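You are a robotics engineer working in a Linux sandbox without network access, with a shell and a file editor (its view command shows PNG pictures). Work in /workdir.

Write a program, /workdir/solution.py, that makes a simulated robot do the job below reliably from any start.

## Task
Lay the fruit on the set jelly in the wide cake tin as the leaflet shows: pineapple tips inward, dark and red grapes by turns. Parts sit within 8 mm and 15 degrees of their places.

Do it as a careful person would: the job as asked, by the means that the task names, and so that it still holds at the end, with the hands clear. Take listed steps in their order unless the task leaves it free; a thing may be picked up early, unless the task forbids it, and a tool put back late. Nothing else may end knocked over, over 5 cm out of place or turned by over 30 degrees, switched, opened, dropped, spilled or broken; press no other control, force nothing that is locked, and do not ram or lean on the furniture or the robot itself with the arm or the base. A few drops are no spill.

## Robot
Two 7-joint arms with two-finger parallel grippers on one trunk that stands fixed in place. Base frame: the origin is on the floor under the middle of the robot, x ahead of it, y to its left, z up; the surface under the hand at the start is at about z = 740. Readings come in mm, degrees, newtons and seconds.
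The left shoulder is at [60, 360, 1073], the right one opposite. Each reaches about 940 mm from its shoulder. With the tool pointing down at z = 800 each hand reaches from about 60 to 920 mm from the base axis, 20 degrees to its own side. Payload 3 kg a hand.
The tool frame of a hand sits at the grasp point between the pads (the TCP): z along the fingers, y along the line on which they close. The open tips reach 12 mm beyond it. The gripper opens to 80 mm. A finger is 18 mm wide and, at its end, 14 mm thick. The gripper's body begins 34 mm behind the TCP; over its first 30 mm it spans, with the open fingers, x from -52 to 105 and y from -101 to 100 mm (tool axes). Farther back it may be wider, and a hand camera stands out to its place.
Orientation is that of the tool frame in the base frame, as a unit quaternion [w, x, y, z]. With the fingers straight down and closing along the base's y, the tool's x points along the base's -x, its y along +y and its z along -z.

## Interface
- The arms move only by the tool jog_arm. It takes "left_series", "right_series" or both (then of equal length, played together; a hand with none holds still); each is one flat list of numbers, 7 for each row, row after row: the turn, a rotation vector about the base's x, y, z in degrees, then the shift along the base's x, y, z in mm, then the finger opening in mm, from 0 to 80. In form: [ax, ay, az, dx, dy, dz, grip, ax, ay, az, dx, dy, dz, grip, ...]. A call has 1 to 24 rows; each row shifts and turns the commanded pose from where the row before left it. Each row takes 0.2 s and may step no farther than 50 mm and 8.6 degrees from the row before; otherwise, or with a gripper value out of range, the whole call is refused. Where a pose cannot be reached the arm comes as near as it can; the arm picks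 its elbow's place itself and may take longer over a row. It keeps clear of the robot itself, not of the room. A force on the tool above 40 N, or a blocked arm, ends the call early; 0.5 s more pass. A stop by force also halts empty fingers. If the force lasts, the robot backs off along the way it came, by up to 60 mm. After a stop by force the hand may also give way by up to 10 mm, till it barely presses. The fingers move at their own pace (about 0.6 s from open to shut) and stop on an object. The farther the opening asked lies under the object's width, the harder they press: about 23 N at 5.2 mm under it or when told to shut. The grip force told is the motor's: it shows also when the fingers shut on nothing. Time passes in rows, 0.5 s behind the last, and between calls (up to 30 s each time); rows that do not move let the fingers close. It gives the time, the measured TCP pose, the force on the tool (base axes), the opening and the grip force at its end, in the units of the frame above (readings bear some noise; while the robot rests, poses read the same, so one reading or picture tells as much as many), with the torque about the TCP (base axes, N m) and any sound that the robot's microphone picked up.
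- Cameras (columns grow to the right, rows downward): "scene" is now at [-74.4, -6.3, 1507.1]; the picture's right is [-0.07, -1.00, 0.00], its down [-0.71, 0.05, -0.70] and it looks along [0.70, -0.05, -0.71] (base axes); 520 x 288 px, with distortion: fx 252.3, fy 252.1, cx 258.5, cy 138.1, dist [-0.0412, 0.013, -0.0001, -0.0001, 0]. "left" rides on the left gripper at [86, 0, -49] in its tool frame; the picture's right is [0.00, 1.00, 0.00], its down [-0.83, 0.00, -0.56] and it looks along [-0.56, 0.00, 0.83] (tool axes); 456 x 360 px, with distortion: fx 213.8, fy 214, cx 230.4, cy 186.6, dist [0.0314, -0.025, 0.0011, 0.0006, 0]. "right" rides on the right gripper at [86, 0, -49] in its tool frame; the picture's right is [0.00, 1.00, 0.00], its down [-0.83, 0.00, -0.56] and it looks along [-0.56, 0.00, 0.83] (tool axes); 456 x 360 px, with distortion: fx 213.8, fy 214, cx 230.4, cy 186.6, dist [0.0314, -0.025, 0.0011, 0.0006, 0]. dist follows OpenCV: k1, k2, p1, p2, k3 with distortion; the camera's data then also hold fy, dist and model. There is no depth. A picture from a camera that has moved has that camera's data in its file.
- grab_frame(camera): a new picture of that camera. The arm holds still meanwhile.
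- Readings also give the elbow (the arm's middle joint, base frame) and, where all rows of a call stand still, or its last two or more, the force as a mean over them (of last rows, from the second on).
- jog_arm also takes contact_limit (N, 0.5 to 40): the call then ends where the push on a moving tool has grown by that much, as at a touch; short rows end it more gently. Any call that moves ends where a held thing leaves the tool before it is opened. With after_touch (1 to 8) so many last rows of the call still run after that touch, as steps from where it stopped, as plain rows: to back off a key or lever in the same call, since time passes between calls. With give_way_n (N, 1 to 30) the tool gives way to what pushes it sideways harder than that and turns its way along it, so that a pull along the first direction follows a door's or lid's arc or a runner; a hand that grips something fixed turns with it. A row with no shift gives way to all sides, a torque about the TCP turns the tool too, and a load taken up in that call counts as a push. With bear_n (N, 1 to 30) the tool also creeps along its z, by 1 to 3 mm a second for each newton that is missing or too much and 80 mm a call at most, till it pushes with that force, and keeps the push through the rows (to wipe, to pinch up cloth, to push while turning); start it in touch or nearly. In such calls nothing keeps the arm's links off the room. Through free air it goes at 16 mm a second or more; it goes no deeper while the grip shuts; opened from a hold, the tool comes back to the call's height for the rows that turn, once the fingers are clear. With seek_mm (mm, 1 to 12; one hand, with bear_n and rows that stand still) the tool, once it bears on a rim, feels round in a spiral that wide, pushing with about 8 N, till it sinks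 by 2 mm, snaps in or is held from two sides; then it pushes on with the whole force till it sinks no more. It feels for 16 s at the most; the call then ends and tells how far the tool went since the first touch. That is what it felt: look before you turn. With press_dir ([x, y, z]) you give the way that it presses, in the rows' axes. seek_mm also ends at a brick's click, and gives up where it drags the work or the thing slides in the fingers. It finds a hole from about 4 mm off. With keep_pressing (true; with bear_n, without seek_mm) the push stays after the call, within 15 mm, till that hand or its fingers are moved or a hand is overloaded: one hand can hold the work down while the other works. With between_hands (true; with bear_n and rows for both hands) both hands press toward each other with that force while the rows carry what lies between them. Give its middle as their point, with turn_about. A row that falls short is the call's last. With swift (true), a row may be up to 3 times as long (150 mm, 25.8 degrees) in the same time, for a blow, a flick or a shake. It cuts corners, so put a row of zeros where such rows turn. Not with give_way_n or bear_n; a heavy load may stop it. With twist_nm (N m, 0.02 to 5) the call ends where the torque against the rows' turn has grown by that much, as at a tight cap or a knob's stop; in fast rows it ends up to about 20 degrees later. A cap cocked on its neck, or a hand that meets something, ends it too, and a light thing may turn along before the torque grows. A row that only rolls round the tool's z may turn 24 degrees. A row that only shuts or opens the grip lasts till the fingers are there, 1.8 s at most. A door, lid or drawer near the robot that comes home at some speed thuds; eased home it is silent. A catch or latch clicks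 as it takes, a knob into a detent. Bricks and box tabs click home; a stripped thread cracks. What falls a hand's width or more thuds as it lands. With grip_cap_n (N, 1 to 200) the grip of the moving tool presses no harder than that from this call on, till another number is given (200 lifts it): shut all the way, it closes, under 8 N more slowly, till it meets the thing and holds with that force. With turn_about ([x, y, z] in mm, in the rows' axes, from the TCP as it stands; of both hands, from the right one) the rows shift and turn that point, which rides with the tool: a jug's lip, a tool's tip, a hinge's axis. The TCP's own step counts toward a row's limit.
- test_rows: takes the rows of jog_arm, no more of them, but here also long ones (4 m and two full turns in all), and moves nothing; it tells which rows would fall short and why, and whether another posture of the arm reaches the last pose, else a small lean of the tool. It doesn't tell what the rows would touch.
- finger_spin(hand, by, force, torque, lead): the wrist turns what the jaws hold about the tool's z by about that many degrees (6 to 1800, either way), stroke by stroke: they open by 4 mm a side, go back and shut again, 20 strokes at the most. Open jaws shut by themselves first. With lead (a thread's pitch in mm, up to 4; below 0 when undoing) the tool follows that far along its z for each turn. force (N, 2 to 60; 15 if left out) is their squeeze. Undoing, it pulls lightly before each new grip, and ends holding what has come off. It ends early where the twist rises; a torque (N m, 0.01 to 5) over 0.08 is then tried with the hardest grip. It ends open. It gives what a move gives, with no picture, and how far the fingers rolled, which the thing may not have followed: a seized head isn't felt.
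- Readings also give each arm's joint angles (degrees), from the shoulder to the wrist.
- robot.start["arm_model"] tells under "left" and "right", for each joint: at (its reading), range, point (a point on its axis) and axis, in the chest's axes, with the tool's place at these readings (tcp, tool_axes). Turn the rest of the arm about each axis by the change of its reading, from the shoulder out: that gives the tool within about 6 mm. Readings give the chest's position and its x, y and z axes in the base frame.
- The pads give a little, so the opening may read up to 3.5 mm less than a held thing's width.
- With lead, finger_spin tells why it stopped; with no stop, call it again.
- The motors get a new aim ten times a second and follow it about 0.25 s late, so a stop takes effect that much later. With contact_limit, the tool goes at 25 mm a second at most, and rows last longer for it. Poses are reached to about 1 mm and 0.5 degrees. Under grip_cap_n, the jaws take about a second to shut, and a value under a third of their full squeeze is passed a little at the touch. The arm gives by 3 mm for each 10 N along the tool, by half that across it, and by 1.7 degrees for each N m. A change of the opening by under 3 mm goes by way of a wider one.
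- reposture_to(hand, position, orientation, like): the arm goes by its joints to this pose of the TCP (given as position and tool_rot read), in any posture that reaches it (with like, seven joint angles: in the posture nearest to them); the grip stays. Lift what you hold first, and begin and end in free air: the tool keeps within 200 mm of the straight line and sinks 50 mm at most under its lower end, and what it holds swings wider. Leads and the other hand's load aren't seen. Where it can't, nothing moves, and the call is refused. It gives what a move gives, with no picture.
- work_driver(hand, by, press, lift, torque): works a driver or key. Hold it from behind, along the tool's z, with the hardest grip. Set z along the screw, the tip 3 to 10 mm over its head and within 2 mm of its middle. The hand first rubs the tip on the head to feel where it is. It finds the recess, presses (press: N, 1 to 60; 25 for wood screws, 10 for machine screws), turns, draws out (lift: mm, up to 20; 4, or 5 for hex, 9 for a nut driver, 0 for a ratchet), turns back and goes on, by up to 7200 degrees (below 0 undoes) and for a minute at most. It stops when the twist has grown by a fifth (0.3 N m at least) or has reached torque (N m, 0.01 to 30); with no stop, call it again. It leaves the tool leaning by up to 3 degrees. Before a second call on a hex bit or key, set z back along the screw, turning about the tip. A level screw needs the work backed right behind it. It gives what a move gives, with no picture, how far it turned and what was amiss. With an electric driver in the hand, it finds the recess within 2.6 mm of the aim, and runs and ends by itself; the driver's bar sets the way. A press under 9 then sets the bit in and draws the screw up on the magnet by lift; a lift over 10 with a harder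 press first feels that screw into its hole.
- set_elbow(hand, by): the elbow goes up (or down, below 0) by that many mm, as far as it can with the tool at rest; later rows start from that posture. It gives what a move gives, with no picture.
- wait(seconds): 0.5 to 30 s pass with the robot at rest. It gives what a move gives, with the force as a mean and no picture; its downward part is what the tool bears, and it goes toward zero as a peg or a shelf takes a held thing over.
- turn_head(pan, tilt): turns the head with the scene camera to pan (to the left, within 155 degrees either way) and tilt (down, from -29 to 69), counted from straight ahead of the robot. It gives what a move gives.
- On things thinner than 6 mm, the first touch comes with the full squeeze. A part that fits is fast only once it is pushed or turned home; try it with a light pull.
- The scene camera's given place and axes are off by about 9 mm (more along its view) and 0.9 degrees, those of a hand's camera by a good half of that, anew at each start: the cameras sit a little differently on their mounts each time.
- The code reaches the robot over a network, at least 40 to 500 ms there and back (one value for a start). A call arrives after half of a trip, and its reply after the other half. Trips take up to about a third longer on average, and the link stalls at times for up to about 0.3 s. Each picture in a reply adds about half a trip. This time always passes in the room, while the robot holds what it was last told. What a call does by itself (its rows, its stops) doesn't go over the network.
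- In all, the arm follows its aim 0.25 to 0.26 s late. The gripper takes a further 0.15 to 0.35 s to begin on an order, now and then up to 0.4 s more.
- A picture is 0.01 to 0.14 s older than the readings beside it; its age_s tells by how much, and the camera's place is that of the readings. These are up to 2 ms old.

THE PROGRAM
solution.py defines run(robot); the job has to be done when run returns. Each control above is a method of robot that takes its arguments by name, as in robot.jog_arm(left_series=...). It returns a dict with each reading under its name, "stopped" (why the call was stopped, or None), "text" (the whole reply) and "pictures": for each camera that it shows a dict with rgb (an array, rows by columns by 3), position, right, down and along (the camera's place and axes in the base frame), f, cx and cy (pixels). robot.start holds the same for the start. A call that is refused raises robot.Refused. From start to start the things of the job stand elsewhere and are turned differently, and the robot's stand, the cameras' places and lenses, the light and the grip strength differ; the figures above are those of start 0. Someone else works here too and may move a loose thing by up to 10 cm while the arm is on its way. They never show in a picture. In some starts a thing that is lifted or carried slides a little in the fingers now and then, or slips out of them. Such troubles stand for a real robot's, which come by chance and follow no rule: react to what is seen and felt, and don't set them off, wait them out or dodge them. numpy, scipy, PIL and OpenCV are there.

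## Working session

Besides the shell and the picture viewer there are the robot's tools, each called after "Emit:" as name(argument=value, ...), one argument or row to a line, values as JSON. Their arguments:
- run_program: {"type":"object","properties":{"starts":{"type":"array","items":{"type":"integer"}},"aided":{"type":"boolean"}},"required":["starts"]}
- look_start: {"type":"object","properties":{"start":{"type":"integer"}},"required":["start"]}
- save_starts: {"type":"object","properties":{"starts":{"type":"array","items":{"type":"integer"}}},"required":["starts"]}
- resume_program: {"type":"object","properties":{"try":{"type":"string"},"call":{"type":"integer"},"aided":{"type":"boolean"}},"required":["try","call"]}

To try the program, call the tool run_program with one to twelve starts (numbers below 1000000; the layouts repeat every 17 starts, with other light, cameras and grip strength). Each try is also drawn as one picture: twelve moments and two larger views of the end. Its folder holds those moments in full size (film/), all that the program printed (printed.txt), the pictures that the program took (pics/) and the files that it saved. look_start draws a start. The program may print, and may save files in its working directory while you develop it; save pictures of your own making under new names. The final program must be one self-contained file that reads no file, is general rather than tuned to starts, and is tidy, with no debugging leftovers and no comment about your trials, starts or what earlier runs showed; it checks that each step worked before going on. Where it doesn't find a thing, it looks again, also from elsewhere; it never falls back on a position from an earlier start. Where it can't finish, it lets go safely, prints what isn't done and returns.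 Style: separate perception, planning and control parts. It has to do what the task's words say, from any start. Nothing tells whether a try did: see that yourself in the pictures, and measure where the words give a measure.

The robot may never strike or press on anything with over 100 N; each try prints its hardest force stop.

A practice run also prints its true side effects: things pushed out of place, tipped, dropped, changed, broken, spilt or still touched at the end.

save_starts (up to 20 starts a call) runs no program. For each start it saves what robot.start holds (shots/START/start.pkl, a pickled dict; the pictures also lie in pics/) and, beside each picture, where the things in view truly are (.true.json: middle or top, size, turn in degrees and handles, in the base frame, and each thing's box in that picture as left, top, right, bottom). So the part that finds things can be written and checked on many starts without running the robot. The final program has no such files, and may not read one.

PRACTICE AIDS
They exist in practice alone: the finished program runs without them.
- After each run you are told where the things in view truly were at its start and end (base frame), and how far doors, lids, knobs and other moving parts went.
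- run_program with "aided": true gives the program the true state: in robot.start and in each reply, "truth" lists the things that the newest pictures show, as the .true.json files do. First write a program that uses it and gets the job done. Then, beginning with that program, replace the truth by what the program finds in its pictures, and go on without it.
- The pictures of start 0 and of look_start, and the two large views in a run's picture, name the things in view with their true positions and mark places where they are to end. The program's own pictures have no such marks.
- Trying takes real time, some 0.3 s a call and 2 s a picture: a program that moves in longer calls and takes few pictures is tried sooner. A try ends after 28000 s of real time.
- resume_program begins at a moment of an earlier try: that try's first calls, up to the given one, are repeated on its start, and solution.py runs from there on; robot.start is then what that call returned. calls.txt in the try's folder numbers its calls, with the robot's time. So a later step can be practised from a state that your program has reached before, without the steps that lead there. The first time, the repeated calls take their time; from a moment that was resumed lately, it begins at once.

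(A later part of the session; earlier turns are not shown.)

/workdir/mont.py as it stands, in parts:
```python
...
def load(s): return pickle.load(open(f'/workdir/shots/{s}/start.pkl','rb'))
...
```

Emit:
run_program(
  starts=[21,19,23,26],
  aided=true,
)

```text
start 21: the program ran to its end; ended at 780 s after 512 calls; force stops 0; side effects: none; picture: runs/021_start21/film.png
truly, at the start (base frame, mm): wide cake tin middle [640.0, 160.0, 759.0], turned -94.0 degrees; pineapple wedge middle [473.0, 140.0, 747.0], turned -79.0 degrees; kiwi round middle [461.0, -33.0, 746.0], turned -51.0 degrees; pineapple wedge middle [540.0, 353.0, 751.0], turned 80.0 degrees; kiwi round middle [743.0, -30.0, 750.0], turned -122.0 degrees; pineapple wedge middle [555.0, 430.0, 751.0], turned -86.0 degrees; kiwi round middle [785.0, -290.0, 746.0], turned -63.0 degrees; pineapple wedge middle [445.0, 487.0, 747.0], turned 15.0 degrees; kiwi round middle [492.0, -184.0, 746.0], turned 163.0 degrees; pineapple wedge middle [693.0, 492.0, 751.0], turned 175.0 degrees; kiwi round middle [572.0, -78.0, 750.0], turned 24.0 degrees; pineapple wedge middle [595.0, 352.0, 751.0], turned -47.0 degrees; kiwi round middle [676.0, -277.0, 746.0], turned 67.0 degrees; dark grape half middle [427.0, 340.0, 748.0], turned -105.0 degrees; red grape half middle [604.0, -17.0, 752.0], turned 71.0 degrees; dark grape half middle [735.0, 390.0, 752.0], turned -3.0 degrees
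truly, at the end (base frame, mm): wide cake tin middle [638.0, 160.0, 759.0], turned -94.0 degrees; pineapple wedge middle [599.0, 95.0, 763.0], turned -121.0 degrees; kiwi round middle [637.0, 229.0, 762.0], turned 20.0 degrees; pineapple wedge middle [600.0, 225.0, 763.0], turned 119.0 degrees; kiwi round middle [702.0, 194.0, 762.0], turned -133.0 degrees; pineapple wedge middle [678.0, 225.0, 763.0], turned 60.0 degrees; kiwi round middle [577.0, 121.0, 762.0], turned -123.0 degrees; pineapple wedge middle [713.0, 161.0, 763.0], turned -1.0 degrees; kiwi round middle [574.0, 198.0, 762.0], turned -127.0 degrees; pineapple wedge middle [565.0, 159.0, 763.0], turned 180.0 degrees; kiwi round middle [638.0, 87.0, 762.0], turned 23.0 degrees; pineapple wedge middle [675.0, 95.0, 763.0], turned -59.0 degrees; kiwi round middle [701.0, 122.0, 762.0], turned -3.0 degrees; dark grape half middle [575.0, 194.0, 776.0], turned -106.0 degrees; red grape half middle [702.0, 126.0, 776.0], turned 61.0 degrees; dark grape half middle [638.0, 90.0, 776.0], turned -44.0 degrees
Looking again: the fingers did not get the pineapple wedge.
Looking again: the pineapple wedge does not show as expected.
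The fruit lies in the tin as the leaflet shows.
calls 510 time 780 cpu 66

start 19: the program ran to its end; ended at 800 s after 458 calls; force stops 0; side effects: none; picture: runs/021_start19/film.png
truly, at the start (base frame, mm): wide cake tin middle [652.0, 103.0, 759.0], turned -87.0 degrees; pineapple wedge middle [606.0, 536.0, 747.0], turned -41.0 degrees; kiwi round middle [564.0, -227.0, 750.0], turned 26.0 degrees; pineapple wedge middle [446.0, 362.0, 747.0], turned 52.0 degrees; kiwi round middle [436.0, -79.0, 746.0], turned -70.0 degrees; pineapple wedge middle [632.0, 352.0, 751.0], turned 35.0 degrees; kiwi round middle [660.0, -165.0, 750.0], turned 4.0 degrees; pineapple wedge middle [589.0, 419.0, 751.0], turned -90.0 degrees; kiwi round middle [603.0, -92.0, 750.0], turned 25.0 degrees; pineapple wedge middle [450.0, 430.0, 747.0], turned 137.0 degrees; kiwi round middle [634.0, -338.0, 746.0], turned 148.0 degrees; pineapple wedge middle [621.0, 289.0, 751.0], turned 127.0 degrees; kiwi round middle [868.0, -184.0, 746.0], turned 67.0 degrees; dark grape half middle [461.0, 162.0, 748.0], turned 21.0 degrees; red grape half middle [620.0, -228.0, 752.0], turned -21.0 degrees; dark grape half middle [908.0, 381.0, 748.0], turned -87.0 degrees
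truly, at the end (base frame, mm): wide cake tin middle [652.0, 102.0, 759.0], turned -86.0 degrees; pineapple wedge middle [615.0, 38.0, 763.0], turned -121.0 degrees; kiwi round middle [591.0, 139.0, 762.0], turned 56.0 degrees; pineapple wedge middle [728.0, 103.0, 763.0], turned 0.0 degrees; kiwi round middle [653.0, 175.0, 762.0], turned 0.0 degrees; pineapple wedge middle [690.0, 169.0, 763.0], turned 60.0 degrees; kiwi round middle [590.0, 68.0, 762.0], turned -56.0 degrees; pineapple wedge middle [690.0, 37.0, 763.0], turned -60.0 degrees; kiwi round middle [713.0, 66.0, 762.0], turned -15.0 degrees; pineapple wedge middle [615.0, 167.0, 763.0], turned 115.0 degrees; kiwi round middle [653.0, 32.0, 762.0], turned 148.0 degrees; pineapple wedge middle [578.0, 104.0, 763.0], turned -179.0 degrees; kiwi round middle [715.0, 138.0, 762.0], turned 96.0 degrees; dark grape half middle [590.0, 139.0, 776.0], turned 81.0 degrees; red grape half middle [654.0, 174.0, 776.0], turned 109.0 degrees; dark grape half middle [715.0, 140.0, 776.0], turned 129.0 degrees
The fruit lies in the tin as the leaflet shows.
calls 456 time 800 cpu 73

start 23: the program ran to its end; ended at 818 s after 489 calls; force stops 0; side effects: none; picture: runs/021_start23/film.png
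truly, at the start (base frame, mm): wide cake tin middle [604.0, 57.0, 759.0], turned -90.0 degrees; pineapple wedge middle [671.0, 470.0, 747.0], turned 11.0 degrees; kiwi round middle [723.0, -386.0, 746.0], turned -69.0 degrees; pineapple wedge middle [458.0, 311.0, 747.0], turned -52.0 degrees; kiwi round middle [768.0, -304.0, 750.0], turned 58.0 degrees; pineapple wedge middle [776.0, 239.0, 751.0], turned 51.0 degrees; kiwi round middle [445.0, -95.0, 746.0], turned 82.0 degrees; pineapple wedge middle [546.0, 484.0, 747.0], turned 2.0 degrees; kiwi round middle [756.0, -124.0, 750.0], turned -18.0 degrees; pineapple wedge middle [912.0, 299.0, 747.0], turned -86.0 degrees; kiwi round middle [611.0, -145.0, 750.0], turned 66.0 degrees; pineapple wedge middle [799.0, 446.0, 747.0], turned 135.0 degrees; kiwi round middle [608.0, -227.0, 750.0], turned -33.0 degrees; dark grape half middle [603.0, 257.0, 752.0], turned 175.0 degrees; red grape half middle [497.0, -174.0, 748.0], turned 140.0 degrees; dark grape half middle [831.0, 348.0, 748.0], turned -88.0 degrees
truly, at the end (base frame, mm): wide cake tin middle [605.0, 59.0, 759.0], turned -90.0 degrees; pineapple wedge middle [644.0, 123.0, 763.0], turned 60.0 degrees; kiwi round middle [604.0, 132.0, 762.0], turned -99.0 degrees; pineapple wedge middle [642.0, -5.0, 763.0], turned -60.0 degrees; kiwi round middle [667.0, 21.0, 762.0], turned 178.0 degrees; pineapple wedge middle [567.0, -9.0, 763.0], turned -121.0 degrees; kiwi round middle [667.0, 96.0, 762.0], turned 92.0 degrees; pineapple wedge middle [681.0, 59.0, 763.0], turned 2.0 degrees; kiwi round middle [542.0, 96.0, 762.0], turned -9.0 degrees; pineapple wedge middle [530.0, 56.0, 763.0], turned -179.0 degrees; kiwi round middle [605.0, -14.0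, 762.0], turned 39.0 degrees; pineapple wedge middle [565.0, 122.0, 763.0], turned 119.0 degrees; kiwi round middle [541.0, 25.0, 762.0], turned -63.0 degrees; dark grape half middle [607.0, -11.0, 776.0], turned -176.0 degrees; red grape half middle [607.0, 130.0, 776.0], turned 141.0 degrees; dark grape half middle [667.0, 94.0, 776.0], turned -108.0 degrees
Looking again: the fingers did not get the pineapple wedge.
The fruit lies in the tin as the leaflet shows.
calls 487 time 818 cpu 73

start 26: the program ran to its end; ended at 907 s after 613 calls; force stops 0; side effects: none; picture: runs/021_start26/film.png
truly, at the start (base frame, mm): wide cake tin middle [625.0, 88.0, 759.0], turned -90.0 degrees; pineapple wedge middle [420.0, 439.0, 747.0], turned -123.0 degrees; kiwi round middle [546.0, -219.0, 750.0], turned -156.0 degrees; pineapple wedge middle [480.0, 444.0, 747.0], turned 117.0 degrees; kiwi round middle [887.0, -174.0, 746.0], turned 142.0 degrees; pineapple wedge middle [555.0, 416.0, 751.0], turned -151.0 degrees; kiwi round middle [622.0, -169.0, 750.0], turned 52.0 degrees; pineapple wedge middle [463.0, 372.0, 747.0], turned 55.0 degrees; kiwi round middle [761.0, -79.0, 750.0], turned 44.0 degrees; pineapple wedge middle [614.0, 367.0, 751.0], turned 116.0 degrees; kiwi round middle [726.0, -248.0, 750.0], turned 32.0 degrees; pineapple wedge middle [863.0, 537.0, 747.0], turned -116.0 degrees; kiwi round middle [456.0, -187.0, 746.0], turned -78.0 degrees; dark grape half middle [676.0, 558.0, 748.0], turned -117.0 degrees; red grape half middle [670.0, -106.0, 752.0], turned -13.0 degrees; dark grape half middle [750.0, 432.0, 752.0], turned 7.0 degrees
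truly, at the end (base frame, mm): wide cake tin middle [625.0, 88.0, 759.0], turned -90.0 degrees; pineapple wedge middle [588.0, 23.0, 763.0], turned -120.0 degrees; kiwi round middle [562.0, 122.0, 762.0], turned -126.0 degrees; pineapple wedge middle [546.0, 89.0, 763.0], turned 180.0 degrees; kiwi round middle [686.0, 123.0, 762.0], turned 172.0 degrees; pineapple wedge middle [699.0, 87.0, 763.0], turned 0.0 degrees; kiwi round middle [625.0, 159.0, 762.0], turned 62.0 degrees; pineapple wedge middle [663.0, 155.0, 763.0], turned 61.0 degrees; kiwi round middle [687.0, 52.0, 762.0], turned 104.0 degrees; pineapple wedge middle [584.0, 157.0, 763.0], turned 119.0 degrees; kiwi round middle [624.0, 15.0, 762.0], turned 112.0 degrees; pineapple wedge middle [661.0, 22.0, 763.0], turned -56.0 degrees; kiwi round middle [558.0, 51.0, 762.0], turned -78.0 degrees; dark grape half middle [564.0, 127.0, 776.0], turned -87.0 degrees; red grape half middle [687.0, 54.0, 776.0], turned -13.0 degrees; dark grape half middle [627.0, 15.0, 776.0], turned 7.0 degrees
Looking again: it is not sure how the pineapple wedge lies.
Looking again: the pineapple wedge does not show as expected.
The fruit lies in the tin as the leaflet shows.
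calls 611 time 907 cpu 74
```

View /workdir/runs/021_start26/film.png

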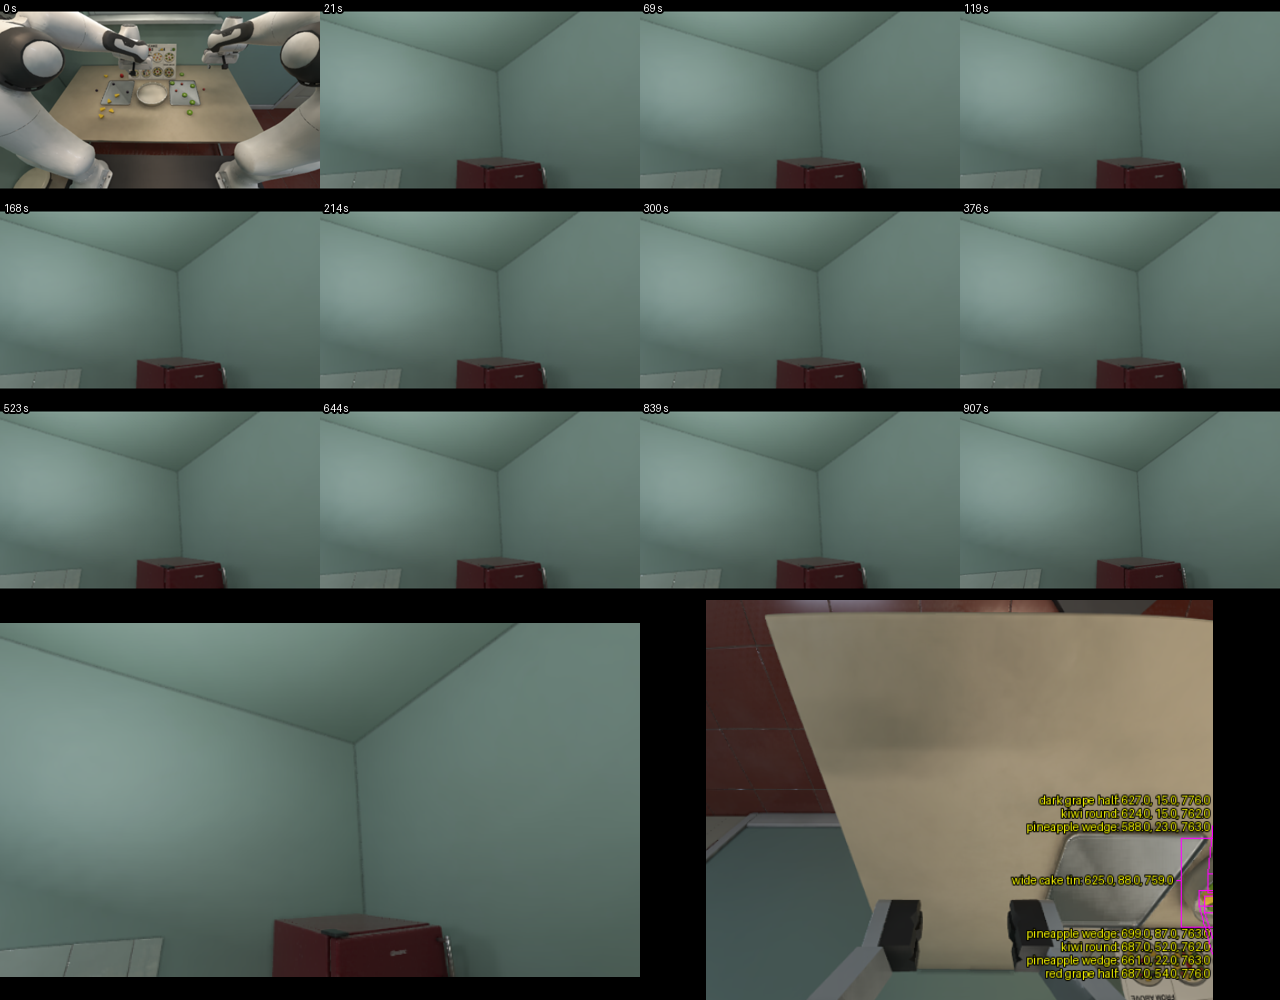

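```bash
cd /workdir; ls runs/021_start26 runs/021_start26/film; ls runs/021_start26/pics | wc -l; du -sh runs/021_start26; grep -v "jog\|confirm" runs/021_start21/log.txt | cut -c1-220 | sed -n 1,75p
```

```text
runs/021_start26:
calls.txt
film
film.png
log.txt
pics
printed.txt
solution.py
tape.pkl

runs/021_start26/film:
00_0s.png
01_21s.png
02_69s.png
03_119s.png
04_168s.png
05_214s.png
06_300s.png
07_376s.png
08_523s.png
09_644s.png
10_839s.png
11_907s.png
304
33M	runs/021_start26
[   0     0.0] > survey
[  27    31.2] > calibrate right [View, View, View ..4]
[  42    56.5] < calibrate -0.34
[  42    56.5] > calibrate left [View, View, View ..4]
[  59    84.1] < calibrate -0.01
[  59    84.1] > inspect_tin
[  59    84.1] > find_tin
[  65   121.1]    TRUTH cake leaflet (922.0, 170.0, 873.0) -89.0 0
[  68   125.4] < find_tin [View, View, View]
[  68   125.4] REVIEW 3 [639.1, 160.6, 755.8] tin Footing([639.1, 160.6] 0.0 s0.27) cpu 0.1
[  68   125.4] > move_one [strawberry[662.0, 592.1, 758.8] yaw 0 tilt 0 s0.97]
[  70   125.4] < choose_move [Grip(left strawberry[662.0, 592.1, 758.8] yaw 0 tilt 0 s0.97 P[662.0, 592.1, 754.3] y60 l0 b0 open 51.0 stop False), Release(Place([639.1, 160.6, 755.8] -90) P[639.1, 160.6, 770.3] y60 l0 b-
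[  70   125.4] > approach Grip(left strawberry[662.0, 592.1, 758.8] yaw 0 tilt 0 s0.97 P[662.0, 592.1, 754.3] y60 l0 b0 open 51.0 stop False) [Place([639.1, 160.6, 755.8] -90)] [False, True]
[  74   129.7] < choose_move [Grip(left strawberry[661.8, 592.3, 758.8] yaw 0 tilt 0 s0.87 P[661.8, 592.3, 754.3] y60 l0 b0 open 51.0 stop False), Release(Place([639.1, 160.6, 755.8] -90) P[639.1, 160.6, 770.3] y60 l0 b-
[  74   129.7] < approach [Grip(left strawberry[661.8, 592.3, 758.8] yaw 0 tilt 0 s0.87 P[661.8, 592.3, 754.3] y60 l0 b0 open 51.0 stop False), Release(Place([639.1, 160.6, 755.8] -90) P[639.1, 160.6, 770.3] y60 l0 b-0 o
[  74   129.7] > take Grip(left strawberry[661.8, 592.3, 758.8] yaw 0 tilt 0 s0.87 P[661.8, 592.3, 754.3] y60 l0 b0 open 51.0 stop False)
[  77   138.6] > deliver Release(Place([639.1, 160.6, 755.8] -90) P[639.1, 160.6, 770.3] y60 l0 b-0 open 47.0) False
[  79   141.6]    TRUTH hulled strawberry (638.0, 161.0, 835.0) 118.0 1
[  79   141.6] > set_down Release(Place([639.1, 160.6, 755.8] -90) P[639.1, 160.6, 770.3] y60 l0 b-0 open 47.0)
[  81   146.3]    TRUTH hulled strawberry (640.0, 160.0, 775.0) 118.0 1
[  81   146.3] > measure_slide View strawberry[640.1, 160.3, 774.8] yaw 0 tilt 0 s0.00
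[  81   146.3] < measure_slide [0.7, 1.2, 0.0]
[  82   148.3] < set_down strawberry[640.1, 160.3, 774.8] yaw 0 tilt 0 s0.00
[  84   149.7]    TRUTH hulled strawberry (640.0, 160.0, 775.0) 118.0 0
[  84   149.7] < deliver strawberry[639.1, 160.8, 774.8] yaw 0 tilt 0 s0.97
[  84   149.7] LAID strawberry[639.1, 160.8, 774.8] yaw 0 tilt 0 s0.97 want Place([639.1, 160.6, 755.8] -90) misfit 0.02
[  84   149.7] > inspect_tin
[  84   149.7] > find_tin
[  93   160.3] < find_tin [View, View, View]
[  93   160.3] REVIEW 3 [639.1, 160.6, 755.8] tin Footing([639.1, 160.6] 0.0 s0.26) cpu 0.1
[  93   160.3]       strawberry[639.0, 160.7, 774.8] yaw 0 tilt 0 s0.95
[  93   160.3] > move_one [pineapple[443.4, 487.7, 747.3] yaw 15 tilt 0 s0.96, pineapple[471.5, 141.1, 747.3] yaw -78 tilt 0 s0.95, pineapple[539.1, 354.4, 751.3] yaw 80 tilt 0 s0.91 ..6]
[  95   160.3] < choose_move [Grip(left pineapple[443.4, 487.7, 747.3] yaw 15 tilt 0 s0.96 P[443.4, 487.7, 754.3] y-165 l0 b0 open 45.0 stop False), Release(Place([714.1, 160.6, 755.8] 0) P[714.1, 160.6, 770.3] y-180 l0 
[  95   160.3] > approach Grip(left pineapple[443.4, 487.7, 747.3] yaw 15 tilt 0 s0.96 P[443.4, 487.7, 754.3] y-165 l0 b0 open 45.0 stop False) [Place([676.6, 95.6, 755.8] -60), Place([714.1, 160.6, 755.8] 0), Place([676
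[  99   164.1] < choose_move [Grip(left pineapple[443.4, 487.7, 747.3] yaw 15 tilt 0 s0.96 P[443.4, 487.7, 754.3] y-165 l0 b0 open 45.0 stop False), Release(Place([714.1, 160.6, 755.8] 0) P[714.1, 160.6, 770.3] y-180 l0 
[  99   164.1] < approach [Grip(left pineapple[443.4, 487.7, 747.3] yaw 15 tilt 0 s0.96 P[443.4, 487.7, 754.3] y-165 l0 b0 open 45.0 stop False), Release(Place([714.1, 160.6, 755.8] 0) P[714.1, 160.6, 770.3] y-180 l0 b-0
[  99   164.1] > take Grip(left pineapple[443.4, 487.7, 747.3] yaw 15 tilt 0 s0.96 P[443.4, 487.7, 754.3] y-165 l0 b0 open 45.0 stop False)
[ 102   174.2] ! take the fingers did not get the pineapple wedge
[ 102   174.2] ! move_one the fingers did not get the pineapple wedge
[ 104   177.4] > study [444.1, 487.6, 755.0]
[ 107   178.7]    TRUTH pineapple wedge (480.0, 449.0, 747.0) 15.0 0
[ 113   187.4] REVIEW 3 [444.1, 487.6, 747.8] tin Footing([639.1, 160.6] 0.0 s0.26) cpu 1.7
[ 113   187.4]       pineapple[479.1, 449.3, 747.3] yaw 14 tilt 0 s0.78
[ 113   187.4] > move_one [pineapple[471.5, 141.1, 747.3] yaw -78 tilt 0 s0.95, pineapple[539.1, 354.4, 751.3] yaw 80 tilt 0 s0.91, pineapple[692.4, 493.4, 751.3] yaw 175 tilt 0 s0.84 ..6]
[ 115   187.4] < choose_move [Grip(left pineapple[479.1, 449.3, 747.3] yaw 14 tilt 0 s0.78 P[479.1, 449.3, 754.3] y14 l0 b0 open 45.0 stop False), Release(Place([714.1, 160.6, 755.8] 0) P[714.1, 160.6, 770.3] y-0 l0 b-0 
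[ 115   187.4] > approach Grip(left pineapple[479.1, 449.3, 747.3] yaw 14 tilt 0 s0.78 P[479.1, 449.3, 754.3] y14 l0 b0 open 45.0 stop False) [Place([676.6, 95.6, 755.8] -60), Place([714.1, 160.6, 755.8] 0), Place([676.6
[ 119   192.4] < choose_move [Grip(left pineapple[478.4, 449.2, 747.3] yaw 13 tilt 0 s0.70 P[478.4, 449.2, 754.3] y13 l0 b0 open 45.0 stop False), Release(Place([714.1, 160.6, 755.8] 0) P[714.1, 160.6, 770.3] y-0 l0 b-0 
[ 119   192.4] < approach [Grip(left pineapple[478.4, 449.2, 747.3] yaw 13 tilt 0 s0.70 P[478.4, 449.2, 754.3] y13 l0 b0 open 45.0 stop False), Release(Place([714.1, 160.6, 755.8] 0) P[714.1, 160.6, 770.3] y-0 l0 b-0 ope
[ 119   192.4] > take Grip(left pineapple[478.4, 449.2, 747.3] yaw 13 tilt 0 s0.70 P[478.4, 449.2, 754.3] y13 l0 b0 open 45.0 stop False)
[ 123   202.8] > deliver Release(Place([714.1, 160.6, 755.8] 0) P[714.1, 160.6, 770.3] y-0 l0 b-0 open 41.0) False
[ 125   205.6]    TRUTH pineapple wedge (716.0, 158.0, 824.0) 1.0 0
[ 125   205.6] > set_down Release(Place([714.1, 160.6, 755.8] 0) P[714.1, 160.6, 770.3] y-0 l0 b-0 open 41.0)
[ 128   211.0]    TRUTH pineapple wedge (718.0, 161.0, 764.0) 2.0 0
[ 128   211.0] > measure_slide View pineapple[715.2, 160.9, 763.3] yaw 0 tilt 0 s0.00
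[ 128   211.0] < measure_slide [2.5, 0.0, 0.0]
[ 129   212.9] < set_down pineapple[715.2, 160.9, 763.3] yaw 0 tilt 0 s0.00
[ 131   214.3]    TRUTH pineapple wedge (717.0, 161.0, 763.0) 2.0 0
[ 131   214.3] < deliver pineapple[717.6, 161.7, 763.3] yaw 2 tilt 0 s0.86
[ 131   214.3] LAID pineapple[717.6, 161.7, 763.3] yaw 2 tilt 0 s0.86 want Place([714.1, 160.6, 755.8] 0) misfit 0.46
[ 133   214.3] < choose_move [Grip(left pineapple[717.6, 161.7, 763.3] yaw 2 tilt 0 s0.86 P[717.6, 161.7, 770.3] y2 l0 b0 open 45.0 stop False), Release(Place([714.1, 160.6, 755.8] 0) P[714.1, 160.6, 770.3] y-0 l0 b-0 op
[ 133   214.3] > take Grip(left pineapple[717.6, 161.7, 763.3] yaw 2 tilt 0 s0.86 P[717.6, 161.7, 770.3] y2 l0 b0 open 45.0 stop False)
[ 137   224.7] > deliver Release(Place([714.1, 160.6, 755.8] 0) P[714.1, 160.6, 770.3] y-0 l0 b-0 open 41.0) False
[ 139   225.9]    TRUTH pineapple wedge (715.0, 161.0, 823.0) -1.0 0
[ 139   225.9] > set_down Release(Place([714.1, 160.6, 755.8] 0) P[714.1, 160.6, 770.3] y-0 l0 b-0 open 41.0)
[ 141   230.5]    TRUTH pineapple wedge (715.0, 161.0, 764.0) -1.0 0
[ 141   230.5] > measure_slide View pineapple[713.3, 161.2, 763.3] yaw -0 tilt 0 s0.00
[ 141   230.5] < measure_slide [0.4, -0.0, 0.0]
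[ 142   232.5] < set_down pineapple[713.3, 161.2, 763.3] yaw -0 tilt 0 s0.00
[ 144   233.9]    TRUTH pineapple wedge (715.0, 161.0, 763.0) -1.0 0
[ 144   233.9] < deliver pineapple[714.3, 162.6, 763.3] yaw -1 tilt 0 s0.89
[ 144   233.9] LAID pineapple[714.3, 162.6, 763.3] yaw -1 tilt 0 s0.89 want Place([714.1, 160.6, 755.8] 0) misfit 0.25
[ 144   233.9] > move_one [pineapple[471.5, 141.1, 747.3] yaw -78 tilt 0 s0.95, pineapple[539.1, 354.4, 751.3] yaw 80 tilt 0 s0.91, pineapple[692.4, 493.4, 751.3] yaw 175 tilt 0 s0.84 ..5]
[ 146   233.9] < choose_move [Grip(left pineapple[594.1, 353.5, 751.3] yaw -47 tilt 0 s0.79 P[594.1, 353.5, 758.3] y-47 l0 b0 open 45.0 stop False), Release(Place([676.6, 95.6, 755.8] -60) P[676.6, 95.6, 770.3] y-60 l0 b
[ 146   233.9] > approach Grip(left pineapple[594.1, 353.5, 751.3] yaw -47 tilt 0 s0.79 P[594.1, 353.5, 758.3] y-47 l0 b0 open 45.0 stop False) [Place([676.6, 95.6, 755.8] -60), Place([676.6, 225.6, 755.8] 60), Place([60
[ 148   236.6] ! approach the pineapple wedge does not show as expected
```

```bash
cd /workdir && cat > check.py <<'EOF'
"""summary of debug runs: troubles + final errors (from truth in tape if aided, else from END lines)"""
import sys,glob,pickle,re,numpy as np
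for pat in sys.argv[1:]:
  for d in sorted(glob.glob(f'/workdir/runs/{pat}*')):
    try: start,tape=pickle.load(open(d+'/tape.pkl','rb'))
    except Exception as e: print(d,'no tape'); continue
    log=open(d+'/log.txt').read().splitlines()
    frames=[r for n,k,r in tape if n=='grab_frame' and isinstance(r,dict) and r.get('truth')]
    out=''
    if frames:
        T={}
        for r in frames[-3:]:
            for t in r['truth']: T[(t['name'],tuple(t['centre']))]=t
        T=list(T.values()); tin=[t for t in T if t['name'].startswith('wide')][-1]; c=np.array(tin['centre'][:2])
        pa=float([l for l in log if 'END table' in l][0].split()[-1])
        spec={'hull':(0,[0]),'pine':(75,range(30,360,60)),'kiwi':(72,range(0,360,60)),'dark':(72,(0,120,240)),'red ':(72,(60,180,300))}
        for k,(r,bs) in spec.items():
            F=[t for t in T if t['name'][:4]==k]; e=[];a=[]
            for t in F:
                b=min(bs,key=lambda b:np.linalg.norm(c+r*np.array([np.cos(np.radians(b+pa)),np.sin(np.radians(b+pa))])-t['centre'][:2]))
                e.append(np.linalg.norm(c+r*np.array([np.cos(np.radians(b+pa)),np.sin(np.radians(b+pa))])-t['centre'][:2]))
                a.append(max(t['tilt'] if k not in('pine','kiwi') else min(t['tilt'],180-t['tilt']),abs((t['yaw']-b-pa+180)%360-180) if k=='pine' else 0))
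            out+=f" {k}{len(F)}:{max(e,default=-1):.1f}/{max(a,default=0):.0f}"
        out+=f" tinyaw {tin['yaw']:.0f} pat {pa:.0f}"
    print(d.split('/')[-1],out,'| laid',sum('LAID' in l for l in log),'studies',sum('> study' in l for l in log),'inspect',sum('> inspect_tin' in l for l in log),'stopovers',sum('LAID' in l and 'stopover' in l for l in log))
    last=None
    for l in log:
        m=re.match(r'\[ *(\d+) +[\d.]+\] ! (\w+) (.*)',l)
        if m and (m[1],m[3])!=last: print('    ',m[1],m[2],m[3][:100]); last=(m[1],m[3])
        if 'REFUSED' in l or 'Traceback' in l or ('STOP' in l and 'STOP touch' not in l): print('    ',l[:230])
EOF
python3 check.py 021; cat show.py; python3 -c "
import glob,cv2,numpy as np
ims=[cv2.imread(sorted(glob.glob(d+'/pics/*.png'))[-2]) for d in sorted(glob.glob('runs/021_*'))]
cv2.imwrite('tmp/a.png',np.vstack([np.hstack(ims[:2]),np.hstack(ims[2:])]))"
```

```text
021_start19  hull0:-1.0/0 pine6:2.2/5 kiwi6:2.2/0 dark2:2.1/0 red 1:2.0/0 tinyaw -86 pat -90 | laid 21 studies 0 inspect 6 stopovers 1
     [  80   159.9]    jog left 13 [653.7, 102.8, 770.5] w 33.3 F [0.6, 0.1, 0.1] STOP stopped in row 10 (left hand): touch
     [ 106   198.1]    jog left 13 [690.2, 168.9, 770.1] w 26.4 F [0.7, -0.6, -0.3] STOP stopped in row 11 (left hand): touch
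     [ 122   223.4]    jog left 13 [728.0, 103.4, 770.7] w 26.0 F [-0.6, 0.4, 1.2] STOP stopped in row 10 (left hand): touch
     [ 138   249.9]    jog left 13 [689.9, 38.4, 769.1] w 26.2 F [0.0, 0.6, 0.1] STOP stopped in row 11 (left hand): touch
     [ 154   276.1]    jog left 13 [616.0, 168.9, 771.3] w 26.6 F [0.2, 0.6, -0.1] STOP stopped in row 9 (left hand): touch
     [ 170   302.8]    jog left 13 [615.8, 38.5, 771.3] w 27.5 F [-0.1, -0.9, 0.4] STOP stopped in row 8 (left hand): touch
     [ 183   324.8]    jog left 13 [615.0, 38.1, 769.8] w 26.7 F [-1.2, -0.1, -0.2] STOP stopped in row 10 (left hand): touch
     [ 200   352.0]    jog left 13 [578.4, 104.1, 771.6] w 26.7 F [0.6, -0.9, 0.1] STOP stopped in row 11 (left hand): touch
     [ 225   391.7]    jog left 13 [653.1, 175.6, 770.3] w 40.2 F [-0.1, -0.5, -0.6] STOP stopped in row 9 (left hand): touch
     [ 241   417.7]    jog left 13 [714.5, 66.7, 770.8] w 40.0 F [0.1, -1.0, 0.7] STOP stopped in row 10 (left hand): touch
     [ 257   442.9]    jog left 13 [591.3, 139.5, 770.4] w 40.8 F [0.5, 0.4, -0.6] STOP stopped in row 9 (left hand): touch
     [ 274   474.0]    jog right 13 [652.0, 32.0, 769.7] w 40.5 F [-0.5, 0.3, -0.1] STOP stopped in row 10 (right hand): touch
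     [ 290   499.0]    jog right 13 [590.6, 66.6, 769.6] w 40.5 F [-0.8, 0.2, -0.4] STOP stopped in row 11 (right hand): touch
     [ 306   526.9]    jog right 13 [715.0, 139.8, 776.2] w 40.0 F [-0.4, 0.2, 0.2] STOP stopped in row 10 (right hand): touch
     [ 333   575.3]    jog left 12 [652.2, 30.5, 780.9] w 19.2 F [0.3, -0.4, 0.2] STOP stopped in row 10 (left hand): touch
     [ 349   601.5]    jog left 12 [590.3, 138.7, 782.5] w 19.6 F [0.4, -0.5, 0.8] STOP stopped in row 9 (left hand): touch
     [ 365   638.2]    jog left 18 [653.2, 372.7, 760.9] w 18.9 F [-0.1, -0.6, -0.3] STOP stopped in row 15 (left hand): touch
     [ 380   664.0]    jog left 12 [714.9, 139.6, 781.9] w 19.0 F [0.3, -0.3, 0.1] STOP stopped in row 9 (left hand): touch
     [ 406   706.6]    jog left 12 [590.6, 67.2, 783.0] w 18.4 F [0.6, 0.3, 0.3] STOP stopped in row 8 (left hand): touch
     [ 424   739.0]    jog right 12 [715.9, 66.1, 782.9] w 19.8 F [0.3, -1.2, 1.2] STOP stopped in row 9 (right hand): touch
     [ 440   765.3]    jog right 12 [653.3, 174.5, 783.2] w 18.6 F [0.3, 0.3, 0.8] STOP stopped in row 9 (right hand): touch
021_start21  hull0:-1.0/0 pine6:2.5/1 kiwi6:3.3/0 dark2:2.1/0 red 1:2.6/0 tinyaw -94 pat -90 | laid 21 studies 2 inspect 6 stopovers 0
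     [  80   146.3]    jog left 13 [640.1, 160.3, 770.2] w 33.6 F [-0.1, -0.6, -0.2] STOP stopped in row 11 (left hand): touch
     102 take the fingers did not get the pineapple wedge
     [ 127   211.0]    jog left 13 [715.2, 160.9, 770.9] w 24.5 F [0.0, 0.4, 0.2] STOP stopped in row 10 (left hand): touch
     [ 140   230.5]    jog left 13 [713.3, 161.2, 770.5] w 25.6 F [-0.3, -0.4, 0.4] STOP stopped in row 10 (left hand): touch
     148 approach the pineapple wedge does not show as expected
     [ 169   271.9]    jog left 13 [675.9, 96.0, 768.6] w 25.7 F [-0.1, 0.1, 0.2] STOP stopped in row 12 (left hand): touch
     [ 186   294.9]    jog left 13 [601.2, 96.2, 772.1] w 25.2 F [-0.7, 0.8, 0.8] STOP stopped in row 8 (left hand): touch
     [ 202   317.9]    jog left 13 [564.6, 159.1, 771.7] w 38.1 F [-0.3, -0.1, 0.7] STOP stopped in row 10 (left hand): touch
     [ 218   343.0]    jog left 13 [677.1, 225.3, 771.4] w 37.8 F [-0.8, -0.5, -0.4] STOP stopped in row 10 (left hand): touch
     [ 222   347.4]    jog left 10 [679.1, 224.1, 771.5] w 37.8 F [-0.4, 0.9, 0.1] STOP stopped in row 6 (left hand): touch
     [ 238   370.1]    jog left 13 [601.0, 224.5, 776.5] w 25.0 F [-0.3, 0.3, 1.0] STOP stopped in row 10 (left hand): touch
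     [ 251   389.5]    jog left 13 [600.8, 225.5, 770.3] w 27.4 F [0.3, -0.8, 0.3] STOP stopped in row 10 (left hand): touch
     [ 254   392.7]    jog left 9 [599.7, 226.9, 770.0] w 27.0 F [-0.3, 0.2, 0.1] STOP stopped in row 6 (left hand): touch
     [ 279   430.2]    jog left 13 [638.3, 229.8, 769.8] w 40.1 F [-0.1, -0.7, 0.2] STOP stopped in row 9 (left hand): touch
     [ 297   455.2]    jog left 13 [637.3, 87.4, 770.0] w 40.3 F [-0.9, 0.1, -0.2] STOP stopped in row 11 (left hand): touch
     [ 315   480.0]    jog left 13 [573.6, 196.8, 770.6] w 40.1 F [-0.1, 0.2, -0.6] STOP stopped in row 9 (left hand): touch
     [ 332   508.2]    jog right 13 [575.3, 127.4, 770.4] w 40.2 F [0.4, -0.8, 0.3] STOP stopped in row 11 (right hand): touch
     [ 336   512.6]    jog right 9 [577.2, 120.8, 770.3] w 40.3 F [0.0, 0.7, 1.0] STOP stopped in row 6 (right hand): touch
     [ 353   544.2]    jog right 13 [700.8, 121.8, 771.1] w 40.3 F [0.8, -1.3, 1.1] STOP stopped in row 11 (right hand): touch
     [ 372   576.0]    jog left 13 [701.5, 195.7, 772.4] w 39.9 F [-0.1, -0.7, -0.7] STOP stopped in row 9 (left hand): touch
     [ 398   612.7]    jog left 12 [575.0, 196.9, 782.4] w 19.6 F [0.4, 0.0, 0.4] STOP stopped in row 9 (left hand): touch
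     [ 415   635.0]    jog left 12 [637.4, 88.8, 783.5] w 18.7 F [-0.6, -0.3, 0.3] STOP stopped in row 8 (left hand): touch
     [ 432   658.3]    jog left 12 [701.0, 197.5, 784.8] w 18.5 F [0.7, -0.5, -0.1] STOP stopped in row 8 (left hand): touch
     [ 458   697.2]    jog left 12 [639.4, 233.6, 783.6] w 18.9 F [-0.4, 0.0, 0.7] STOP stopped in row 9 (left hand): touch
     [ 477   723.5]    jog left 12 [701.6, 124.7, 785.9] w 18.3 F [-0.7, 0.2, 0.0] STOP stopped in row 8 (left hand): touch
     [ 494   750.9]    jog right 12 [575.2, 125.4, 788.3] w 17.5 F [0.1, -1.2, 0.4] STOP stopped in row 8 (right hand): touch
021_start23  hull0:-1.0/0 pine6:3.2/2 kiwi6:2.6/0 dark2:2.8/0 red 1:2.2/0 tinyaw -90 pat -90 | laid 20 studies 1 inspect 6 stopovers 1
     [  81   158.2]    jog left 13 [605.2, 56.5, 769.7] w 32.9 F [0.6, 0.1, 0.3] STOP stopped in row 11 (left hand): touch
     102 take the fingers did not get the pineapple wedge
     [ 127   226.8]    jog left 13 [680.5, 57.4, 771.8] w 26.5 F [0.4, 0.4, -0.3] STOP stopped in row 9 (left hand): touch
     [ 144   252.9]    jog left 13 [642.3, -8.4, 769.8] w 27.4 F [-0.5, 0.1, 0.8] STOP stopped in row 11 (left hand): touch
     [ 162   281.2]    jog left 13 [643.9, 123.2, 773.1] w 38.0 F [-0.2, -0.4, -0.9] STOP stopped in row 10 (left hand): touch
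     [ 178   306.6]    jog left 13 [568.1, 123.1, 772.5] w 37.5 F [0.3, 0.1, -0.6] STOP stopped in row 9 (left hand): touch
     [ 195   336.0]    jog left 13 [567.2, -9.1, 776.6] w 37.7 F [0.4, -0.5, 0.1] STOP stopped in row 12 (left hand): touch
     [ 213   379.1]    jog left 18 [663.2, 329.2, 764.9] w 30.5 F [-0.3, 0.6, 0.7] STOP stopped in row 14 (left hand): touch
     [ 228   404.1]    jog left 13 [530.6, 56.2, 770.0] w 26.3 F [-0.8, 0.5, -0.8] STOP stopped in row 12 (left hand): touch
     [ 256   446.7]    jog left 13 [668.4, 95.6, 771.2] w 40.3 F [0.3, -1.0, -0.1] STOP stopped in row 9 (left hand): touch
     [ 272   471.6]    jog left 13 [606.3, -14.0, 775.2] w 39.3 F [-1.2, -0.4, 1.4] STOP stopped in row 5 (left hand): touch
     [ 290   504.1]    jog right 13 [604.8, 131.9, 769.6] w 40.6 F [-0.3, 0.1, -0.1] STOP stopped in row 11 (right hand): touch
     [ 307   531.0]    jog right 13 [541.4, 23.6, 772.0] w 39.9 F [1.1, 0.4, 0.2] STOP stopped in row 8 (right hand): touch
     [ 324   559.2]    jog right 13 [667.5, 22.1, 775.8] w 39.5 F [0.2, -0.4, -0.1] STOP stopped in row 10 (right hand): touch
     [ 340   584.0]    jog right 13 [542.2, 95.9, 777.9] w 38.7 F [-1.0, 0.1, -0.1] STOP stopped in row 9 (right hand): touch
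     [ 370   632.3]    jog left 12 [606.2, -13.9, 783.2] w 19.1 F [-0.6, 0.0, 0.2] STOP stopped in row 8 (left hand): touch
     [ 374   637.3]    jog left 9 [610.6, -12.3, 783.3] w 19.1 F [-0.4, -0.2, -0.7] STOP stopped in row 6 (left hand): touch
     [ 389   660.6]    jog left 12 [543.3, 95.7, 783.1] w 19.3 F [0.3, -0.3, 1.1] STOP stopped in row 9 (left hand): touch
     [ 406   686.3]    jog left 12 [666.9, 94.3, 783.4] w 19.4 F [-0.6, -0.4, -0.7] STOP stopped in row 8 (left hand): touch
     [ 433   727.6]    jog left 12 [605.0, 132.1, 782.5] w 19.3 F [-0.7, 0.5, 0.6] STOP stopped in row 8 (left hand): touch
     [ 437   732.7]    jog left 10 [609.3, 129.9, 782.3] w 19.3 F [-0.3, -0.6, 0.1] STOP stopped in row 7 (left hand): touch
     [ 453   757.6]    jog left 12 [669.0, 23.1, 782.8] w 19.5 F [-0.5, 0.0, 0.3] STOP stopped in row 10 (left hand): touch
     [ 471   787.4]    jog right 12 [542.4, 25.1, 784.4] w 18.4 F [-0.6, 0.1, 0.2] STOP stopped in row 9 (right hand): touch
021_start26  hull0:-1.0/0 pine6:5.4/4 kiwi6:4.8/0 dark2:3.3/0 red 1:2.0/0 tinyaw -90 pat -90 | laid 26 studies 3 inspect 7 stopovers 1
     [  80   143.3]    jog left 13 [621.7, 87.5, 771.6] w 33.1 F [0.1, 0.0, -0.8] STOP stopped in row 10 (left hand): touch
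     [  83   146.6]    jog left 10 [619.7, 89.1, 771.7] w 33.1 F [-0.2, 0.2, 0.3] STOP stopped in row 7 (left hand): touch
     [  95   164.9]    jog left 13 [624.8, 86.3, 770.9] w 33.1 F [-0.1, -0.6, 0.8] STOP stopped in row 9 (left hand): touch
     [ 121   201.6]    jog left 13 [661.6, 152.8, 769.0] w 26.8 F [0.0, 0.0, 0.4] STOP stopped in row 10 (left hand): touch
     [ 125   205.7]    jog left 9 [665.0, 157.4, 769.2] w 26.8 F [-0.1, 0.6, 0.6] STOP stopped in row 6 (left hand): touch
     [ 137   224.0]    jog left 13 [661.0, 152.5, 770.4] w 26.1 F [-0.2, 0.2, 0.5] STOP stopped in row 10 (left hand): touch
     [ 141   228.3]    jog left 10 [662.1, 155.0, 769.8] w 26.0 F [1.1, -0.4, 0.0] STOP stopped in row 7 (left hand): touch
     [ 157   252.3]    jog left 13 [588.3, 23.7, 770.8] w 26.4 F [0.2, 0.1, 0.4] STOP stopped in row 10 (left hand): touch
     [ 174   274.8]    jog left 13 [586.9, 152.9, 770.8] w 26.5 F [0.1, -0.2, -0.4] STOP stopped in row 10 (left hand): touch
     [ 178   279.0]    jog left 10 [585.7, 156.3, 770.8] w 26.7 F [-0.6, 0.2, -0.2] STOP stopped in row 7 (left hand): touch
     [ 190   298.7]    jog left 13 [587.2, 151.4, 771.3] w 27.5 F [-0.5, 0.4, -0.8] STOP stopped in row 9 (left hand): touch
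     [ 203   316.7]    jog left 13 [586.9, 152.4, 770.5] w 25.7 F [-0.4, -0.1, -0.2] STOP stopped in row 9 (left hand): touch
     [ 207   320.9]    jog left 10 [585.2, 155.5, 770.1] w 25.5 F [0.6, 0.0, 0.0] STOP stopped in row 7 (left hand): touch
     210 deliver it is not sure how the pineapple wedge lies
     [ 241   368.0]    jog left 13 [548.8, 87.6, 771.3] w 25.5 F [-0.2, 0.4, 0.4] STOP stopped in row 9 (left hand): touch
     [ 245   372.2]    jog left 10 [544.2, 86.0, 771.1] w 25.5 F [-0.1, -0.4, 0.0] STOP stopped in row 7 (left hand): touch
     [ 257   390.3]    jog left 13 [549.5, 86.8, 770.0] w 26.2 F [-0.5, -1.5, -1.3] STOP stopped in row 9 (left hand): touch
     [ 261   395.4]    jog left 10 [544.7, 86.5, 769.3] w 26.1 F [-0.1, 0.1, 0.3] STOP stopped in row 8 (left hand): touch
     [ 273   413.4]    jog left 13 [549.2, 88.1, 771.3] w 26.6 F [-0.6, -1.7, 0.4] STOP stopped in row 9 (left hand): touch
     [ 277   418.0]    jog left 11 [546.3, 86.6, 771.1] w 26.6 F [0.3, -0.1, 0.7] STOP stopped in row 8 (left hand): touch
     284 approach the pineapple wedge does not show as expected
     [ 316   473.2]    jog left 13 [697.8, 87.4, 770.0] w 25.6 F [0.8, -0.4, 0.1] STOP stopped in row 10 (left hand): touch
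     [ 333   498.9]    jog left 13 [662.0, 22.3, 773.2] w 26.0 F [0.3, 0.5, 0.9] STOP stopped in row 11 (left hand): touch
     [ 360   535.8]    jog left 13 [624.8, 159.7, 773.1] w 40.2 F [0.4, 0.6, 0.4] STOP stopped in row 8 (left hand): touch
     [ 377   558.5]    jog left 13 [560.5, 48.4, 771.8] w 40.2 F [0.7, -0.4, 0.1] STOP stopped in row 8 (left hand): touch
     [ 393   580.9]    jog left 13 [562.7, 122.1, 769.0] w 40.4 F [-0.3, 0.0, 0.1] STOP stopped in row 11 (left hand): touch
     [ 410   608.7]    jog right 13 [624.3, 15.4, 770.9] w 40.4 F [0.4, -0.2, -0.4] STOP stopped in row 10 (right hand): touch
     [ 427   631.5]    jog right 12 [686.6, 50.1, 777.4] w 38.7 F [-0.8, -0.2, 0.1] STOP stopped in row 9 (right hand): touch
     [ 444   663.1]    jog right 18 [593.5, -153.8, 760.4] w 40.3 F [0.4, -0.4, -1.0] STOP stopped in row 14 (right hand): touch
     [ 459   684.5]    jog right 13 [686.5, 122.6, 771.6] w 40.4 F [-0.2, 0.0, -0.3] STOP stopped in row 9 (right hand): touch
     [ 481   716.1]    jog left 6 [750.8, 431.8, 756.4] w 40.1 F [-0.7, -0.3, 0.8] STOP stopped in row 6 (left hand): touch
     [ 488   729.6]    jog left 12 [626.3, 14.0, 781.9] w 19.5 F [0.7, -0.8, 0.2] STOP stopped in row 9 (left hand): touch
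     [ 504   752.1]    jog left 12 [563.1, 125.9, 783.9] w 18.7 F [0.7, 0.1, 0.0] STOP stopped in row 7 (left hand): touch
     [ 521   772.8]    jog left 12 [686.6, 124.6, 783.2] w 19.5 F [0.6, 0.1, -0.1] STOP stopped in row 8 (left hand): touch
     [ 547   810.7]    jog left 12 [686.3, 52.6, 781.9] w 19.6 F [-0.3, -0.1, 0.0] STOP stopped in row 8 (left hand): touch
     [ 565   838.5]    jog right 12 [622.8, 158.5, 783.0] w 19.3 F [0.0, 0.0, 0.6] STOP stopped in row 9 (right hand): touch
     [ 578   855.5]    jog right 12 [625.0, 159.7, 782.6] w 19.3 F [0.4, 0.1, 0.3] STOP stopped in row 9 (right hand): touch
     [ 594   876.4]    jog right 12 [561.1, 50.5, 782.8] w 19.0 F [-0.9, 0.8, -0.7] STOP stopped in row 9 (right hand): touch
import pickle,cv2,numpy as np,sys
def sheet(ims,cols=4,path='tmp/a.png',scale=1):
    h=max(i.shape[0] for i in ims);w=max(i.shape[1] for i in ims)
    ims=[cv2.copyMakeBorder(i,0,h-i.shape[0],0,w-i.shape[1],0) for i in ims]
    while len(ims)%cols: ims.append(np.zeros_like(ims[0]))
    o=np.vstack([np.hstack(ims[i:i+cols]) for i in range(0,len(ims),cols)])
    if scale!=1: o=cv2.resize(o,None,fx=scale,fy=scale,interpolation=cv2.INTER_CUBIC if scale>1 else cv2.INTER_AREA)
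    cv2.imwrite(path,o[...,::-1])
```

View /workdir/tmp/a.png

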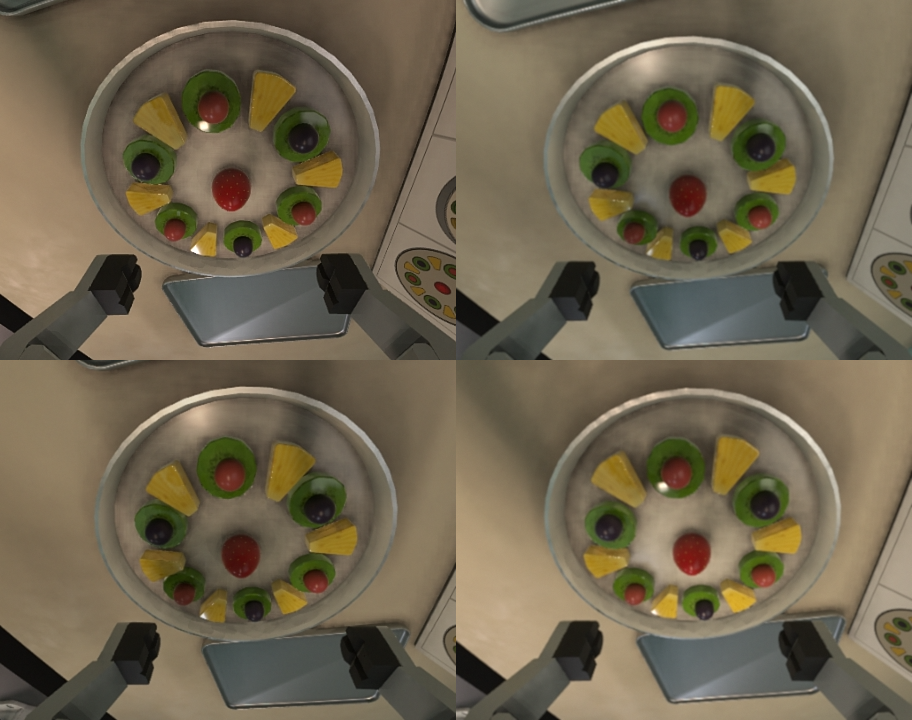

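```bash
cd /workdir && sed -i "s/'STOP touch' not in l/': touch' not in l/" check.py && cat > t_slide.py <<'EOF'
import sys,glob,re,pickle,numpy as np
from scipy.spatial.transform import Rotation
for d in sorted(glob.glob(f'/workdir/runs/{sys.argv[1]}*')):
    start,tape=pickle.load(open(d+'/tape.pkl','rb')); log=open(d+'/log.txt').read().splitlines(); print(d)
    for i,l in enumerate(log):
        m=re.match(r'\[ *(\d+) .*> measure_slide View (\w+)(\[.*?\])',l)
        if m:
            n=int(m[1]); p=np.array(eval(m[3])); s=np.array(eval(log[i+1].split('measure_slide ')[1])); name,kw,r=tape[n-1]; side=kw['camera']
            T=[t for t in r.get('truth',[]) if m[2] in t['name']]
            if not T: continue
            t=min(T,key=lambda t:np.linalg.norm(t['centre']-p)); q=r[side+'_tool_rot']; A=Rotation.from_quat([*q[1:],q[0]]).as_matrix()
            e=(t['centre']-p)@A
            print(f"  {n:4d} {side[0]} {m[2][:4]} true x {e[0]:5.1f} y {e[1]:5.1f} meas {(s@A)[0]:5.1f} w {r[side+'_gripper_width']:.0f}", '<<<' if abs(e[0]-(s@A)[0])>2 else '')
EOF
python3 t_slide.py 021 | paste - - | column -t -s $'\t'
```

```text
bash: column: command not found
Traceback (most recent call last):
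  File "/workdir/t_slide.py", line 11, in <module>
    t=min(T,key=lambda t:np.linalg.norm(t['centre']-p)); q=r[side+'_tool_rot']; A=Rotation.from_quat([*q[1:],q[0]]).as_matrix()
                                                           ~^^^^^^^^^^^^^^^^^^
KeyError: 'left_tool_rot'
```

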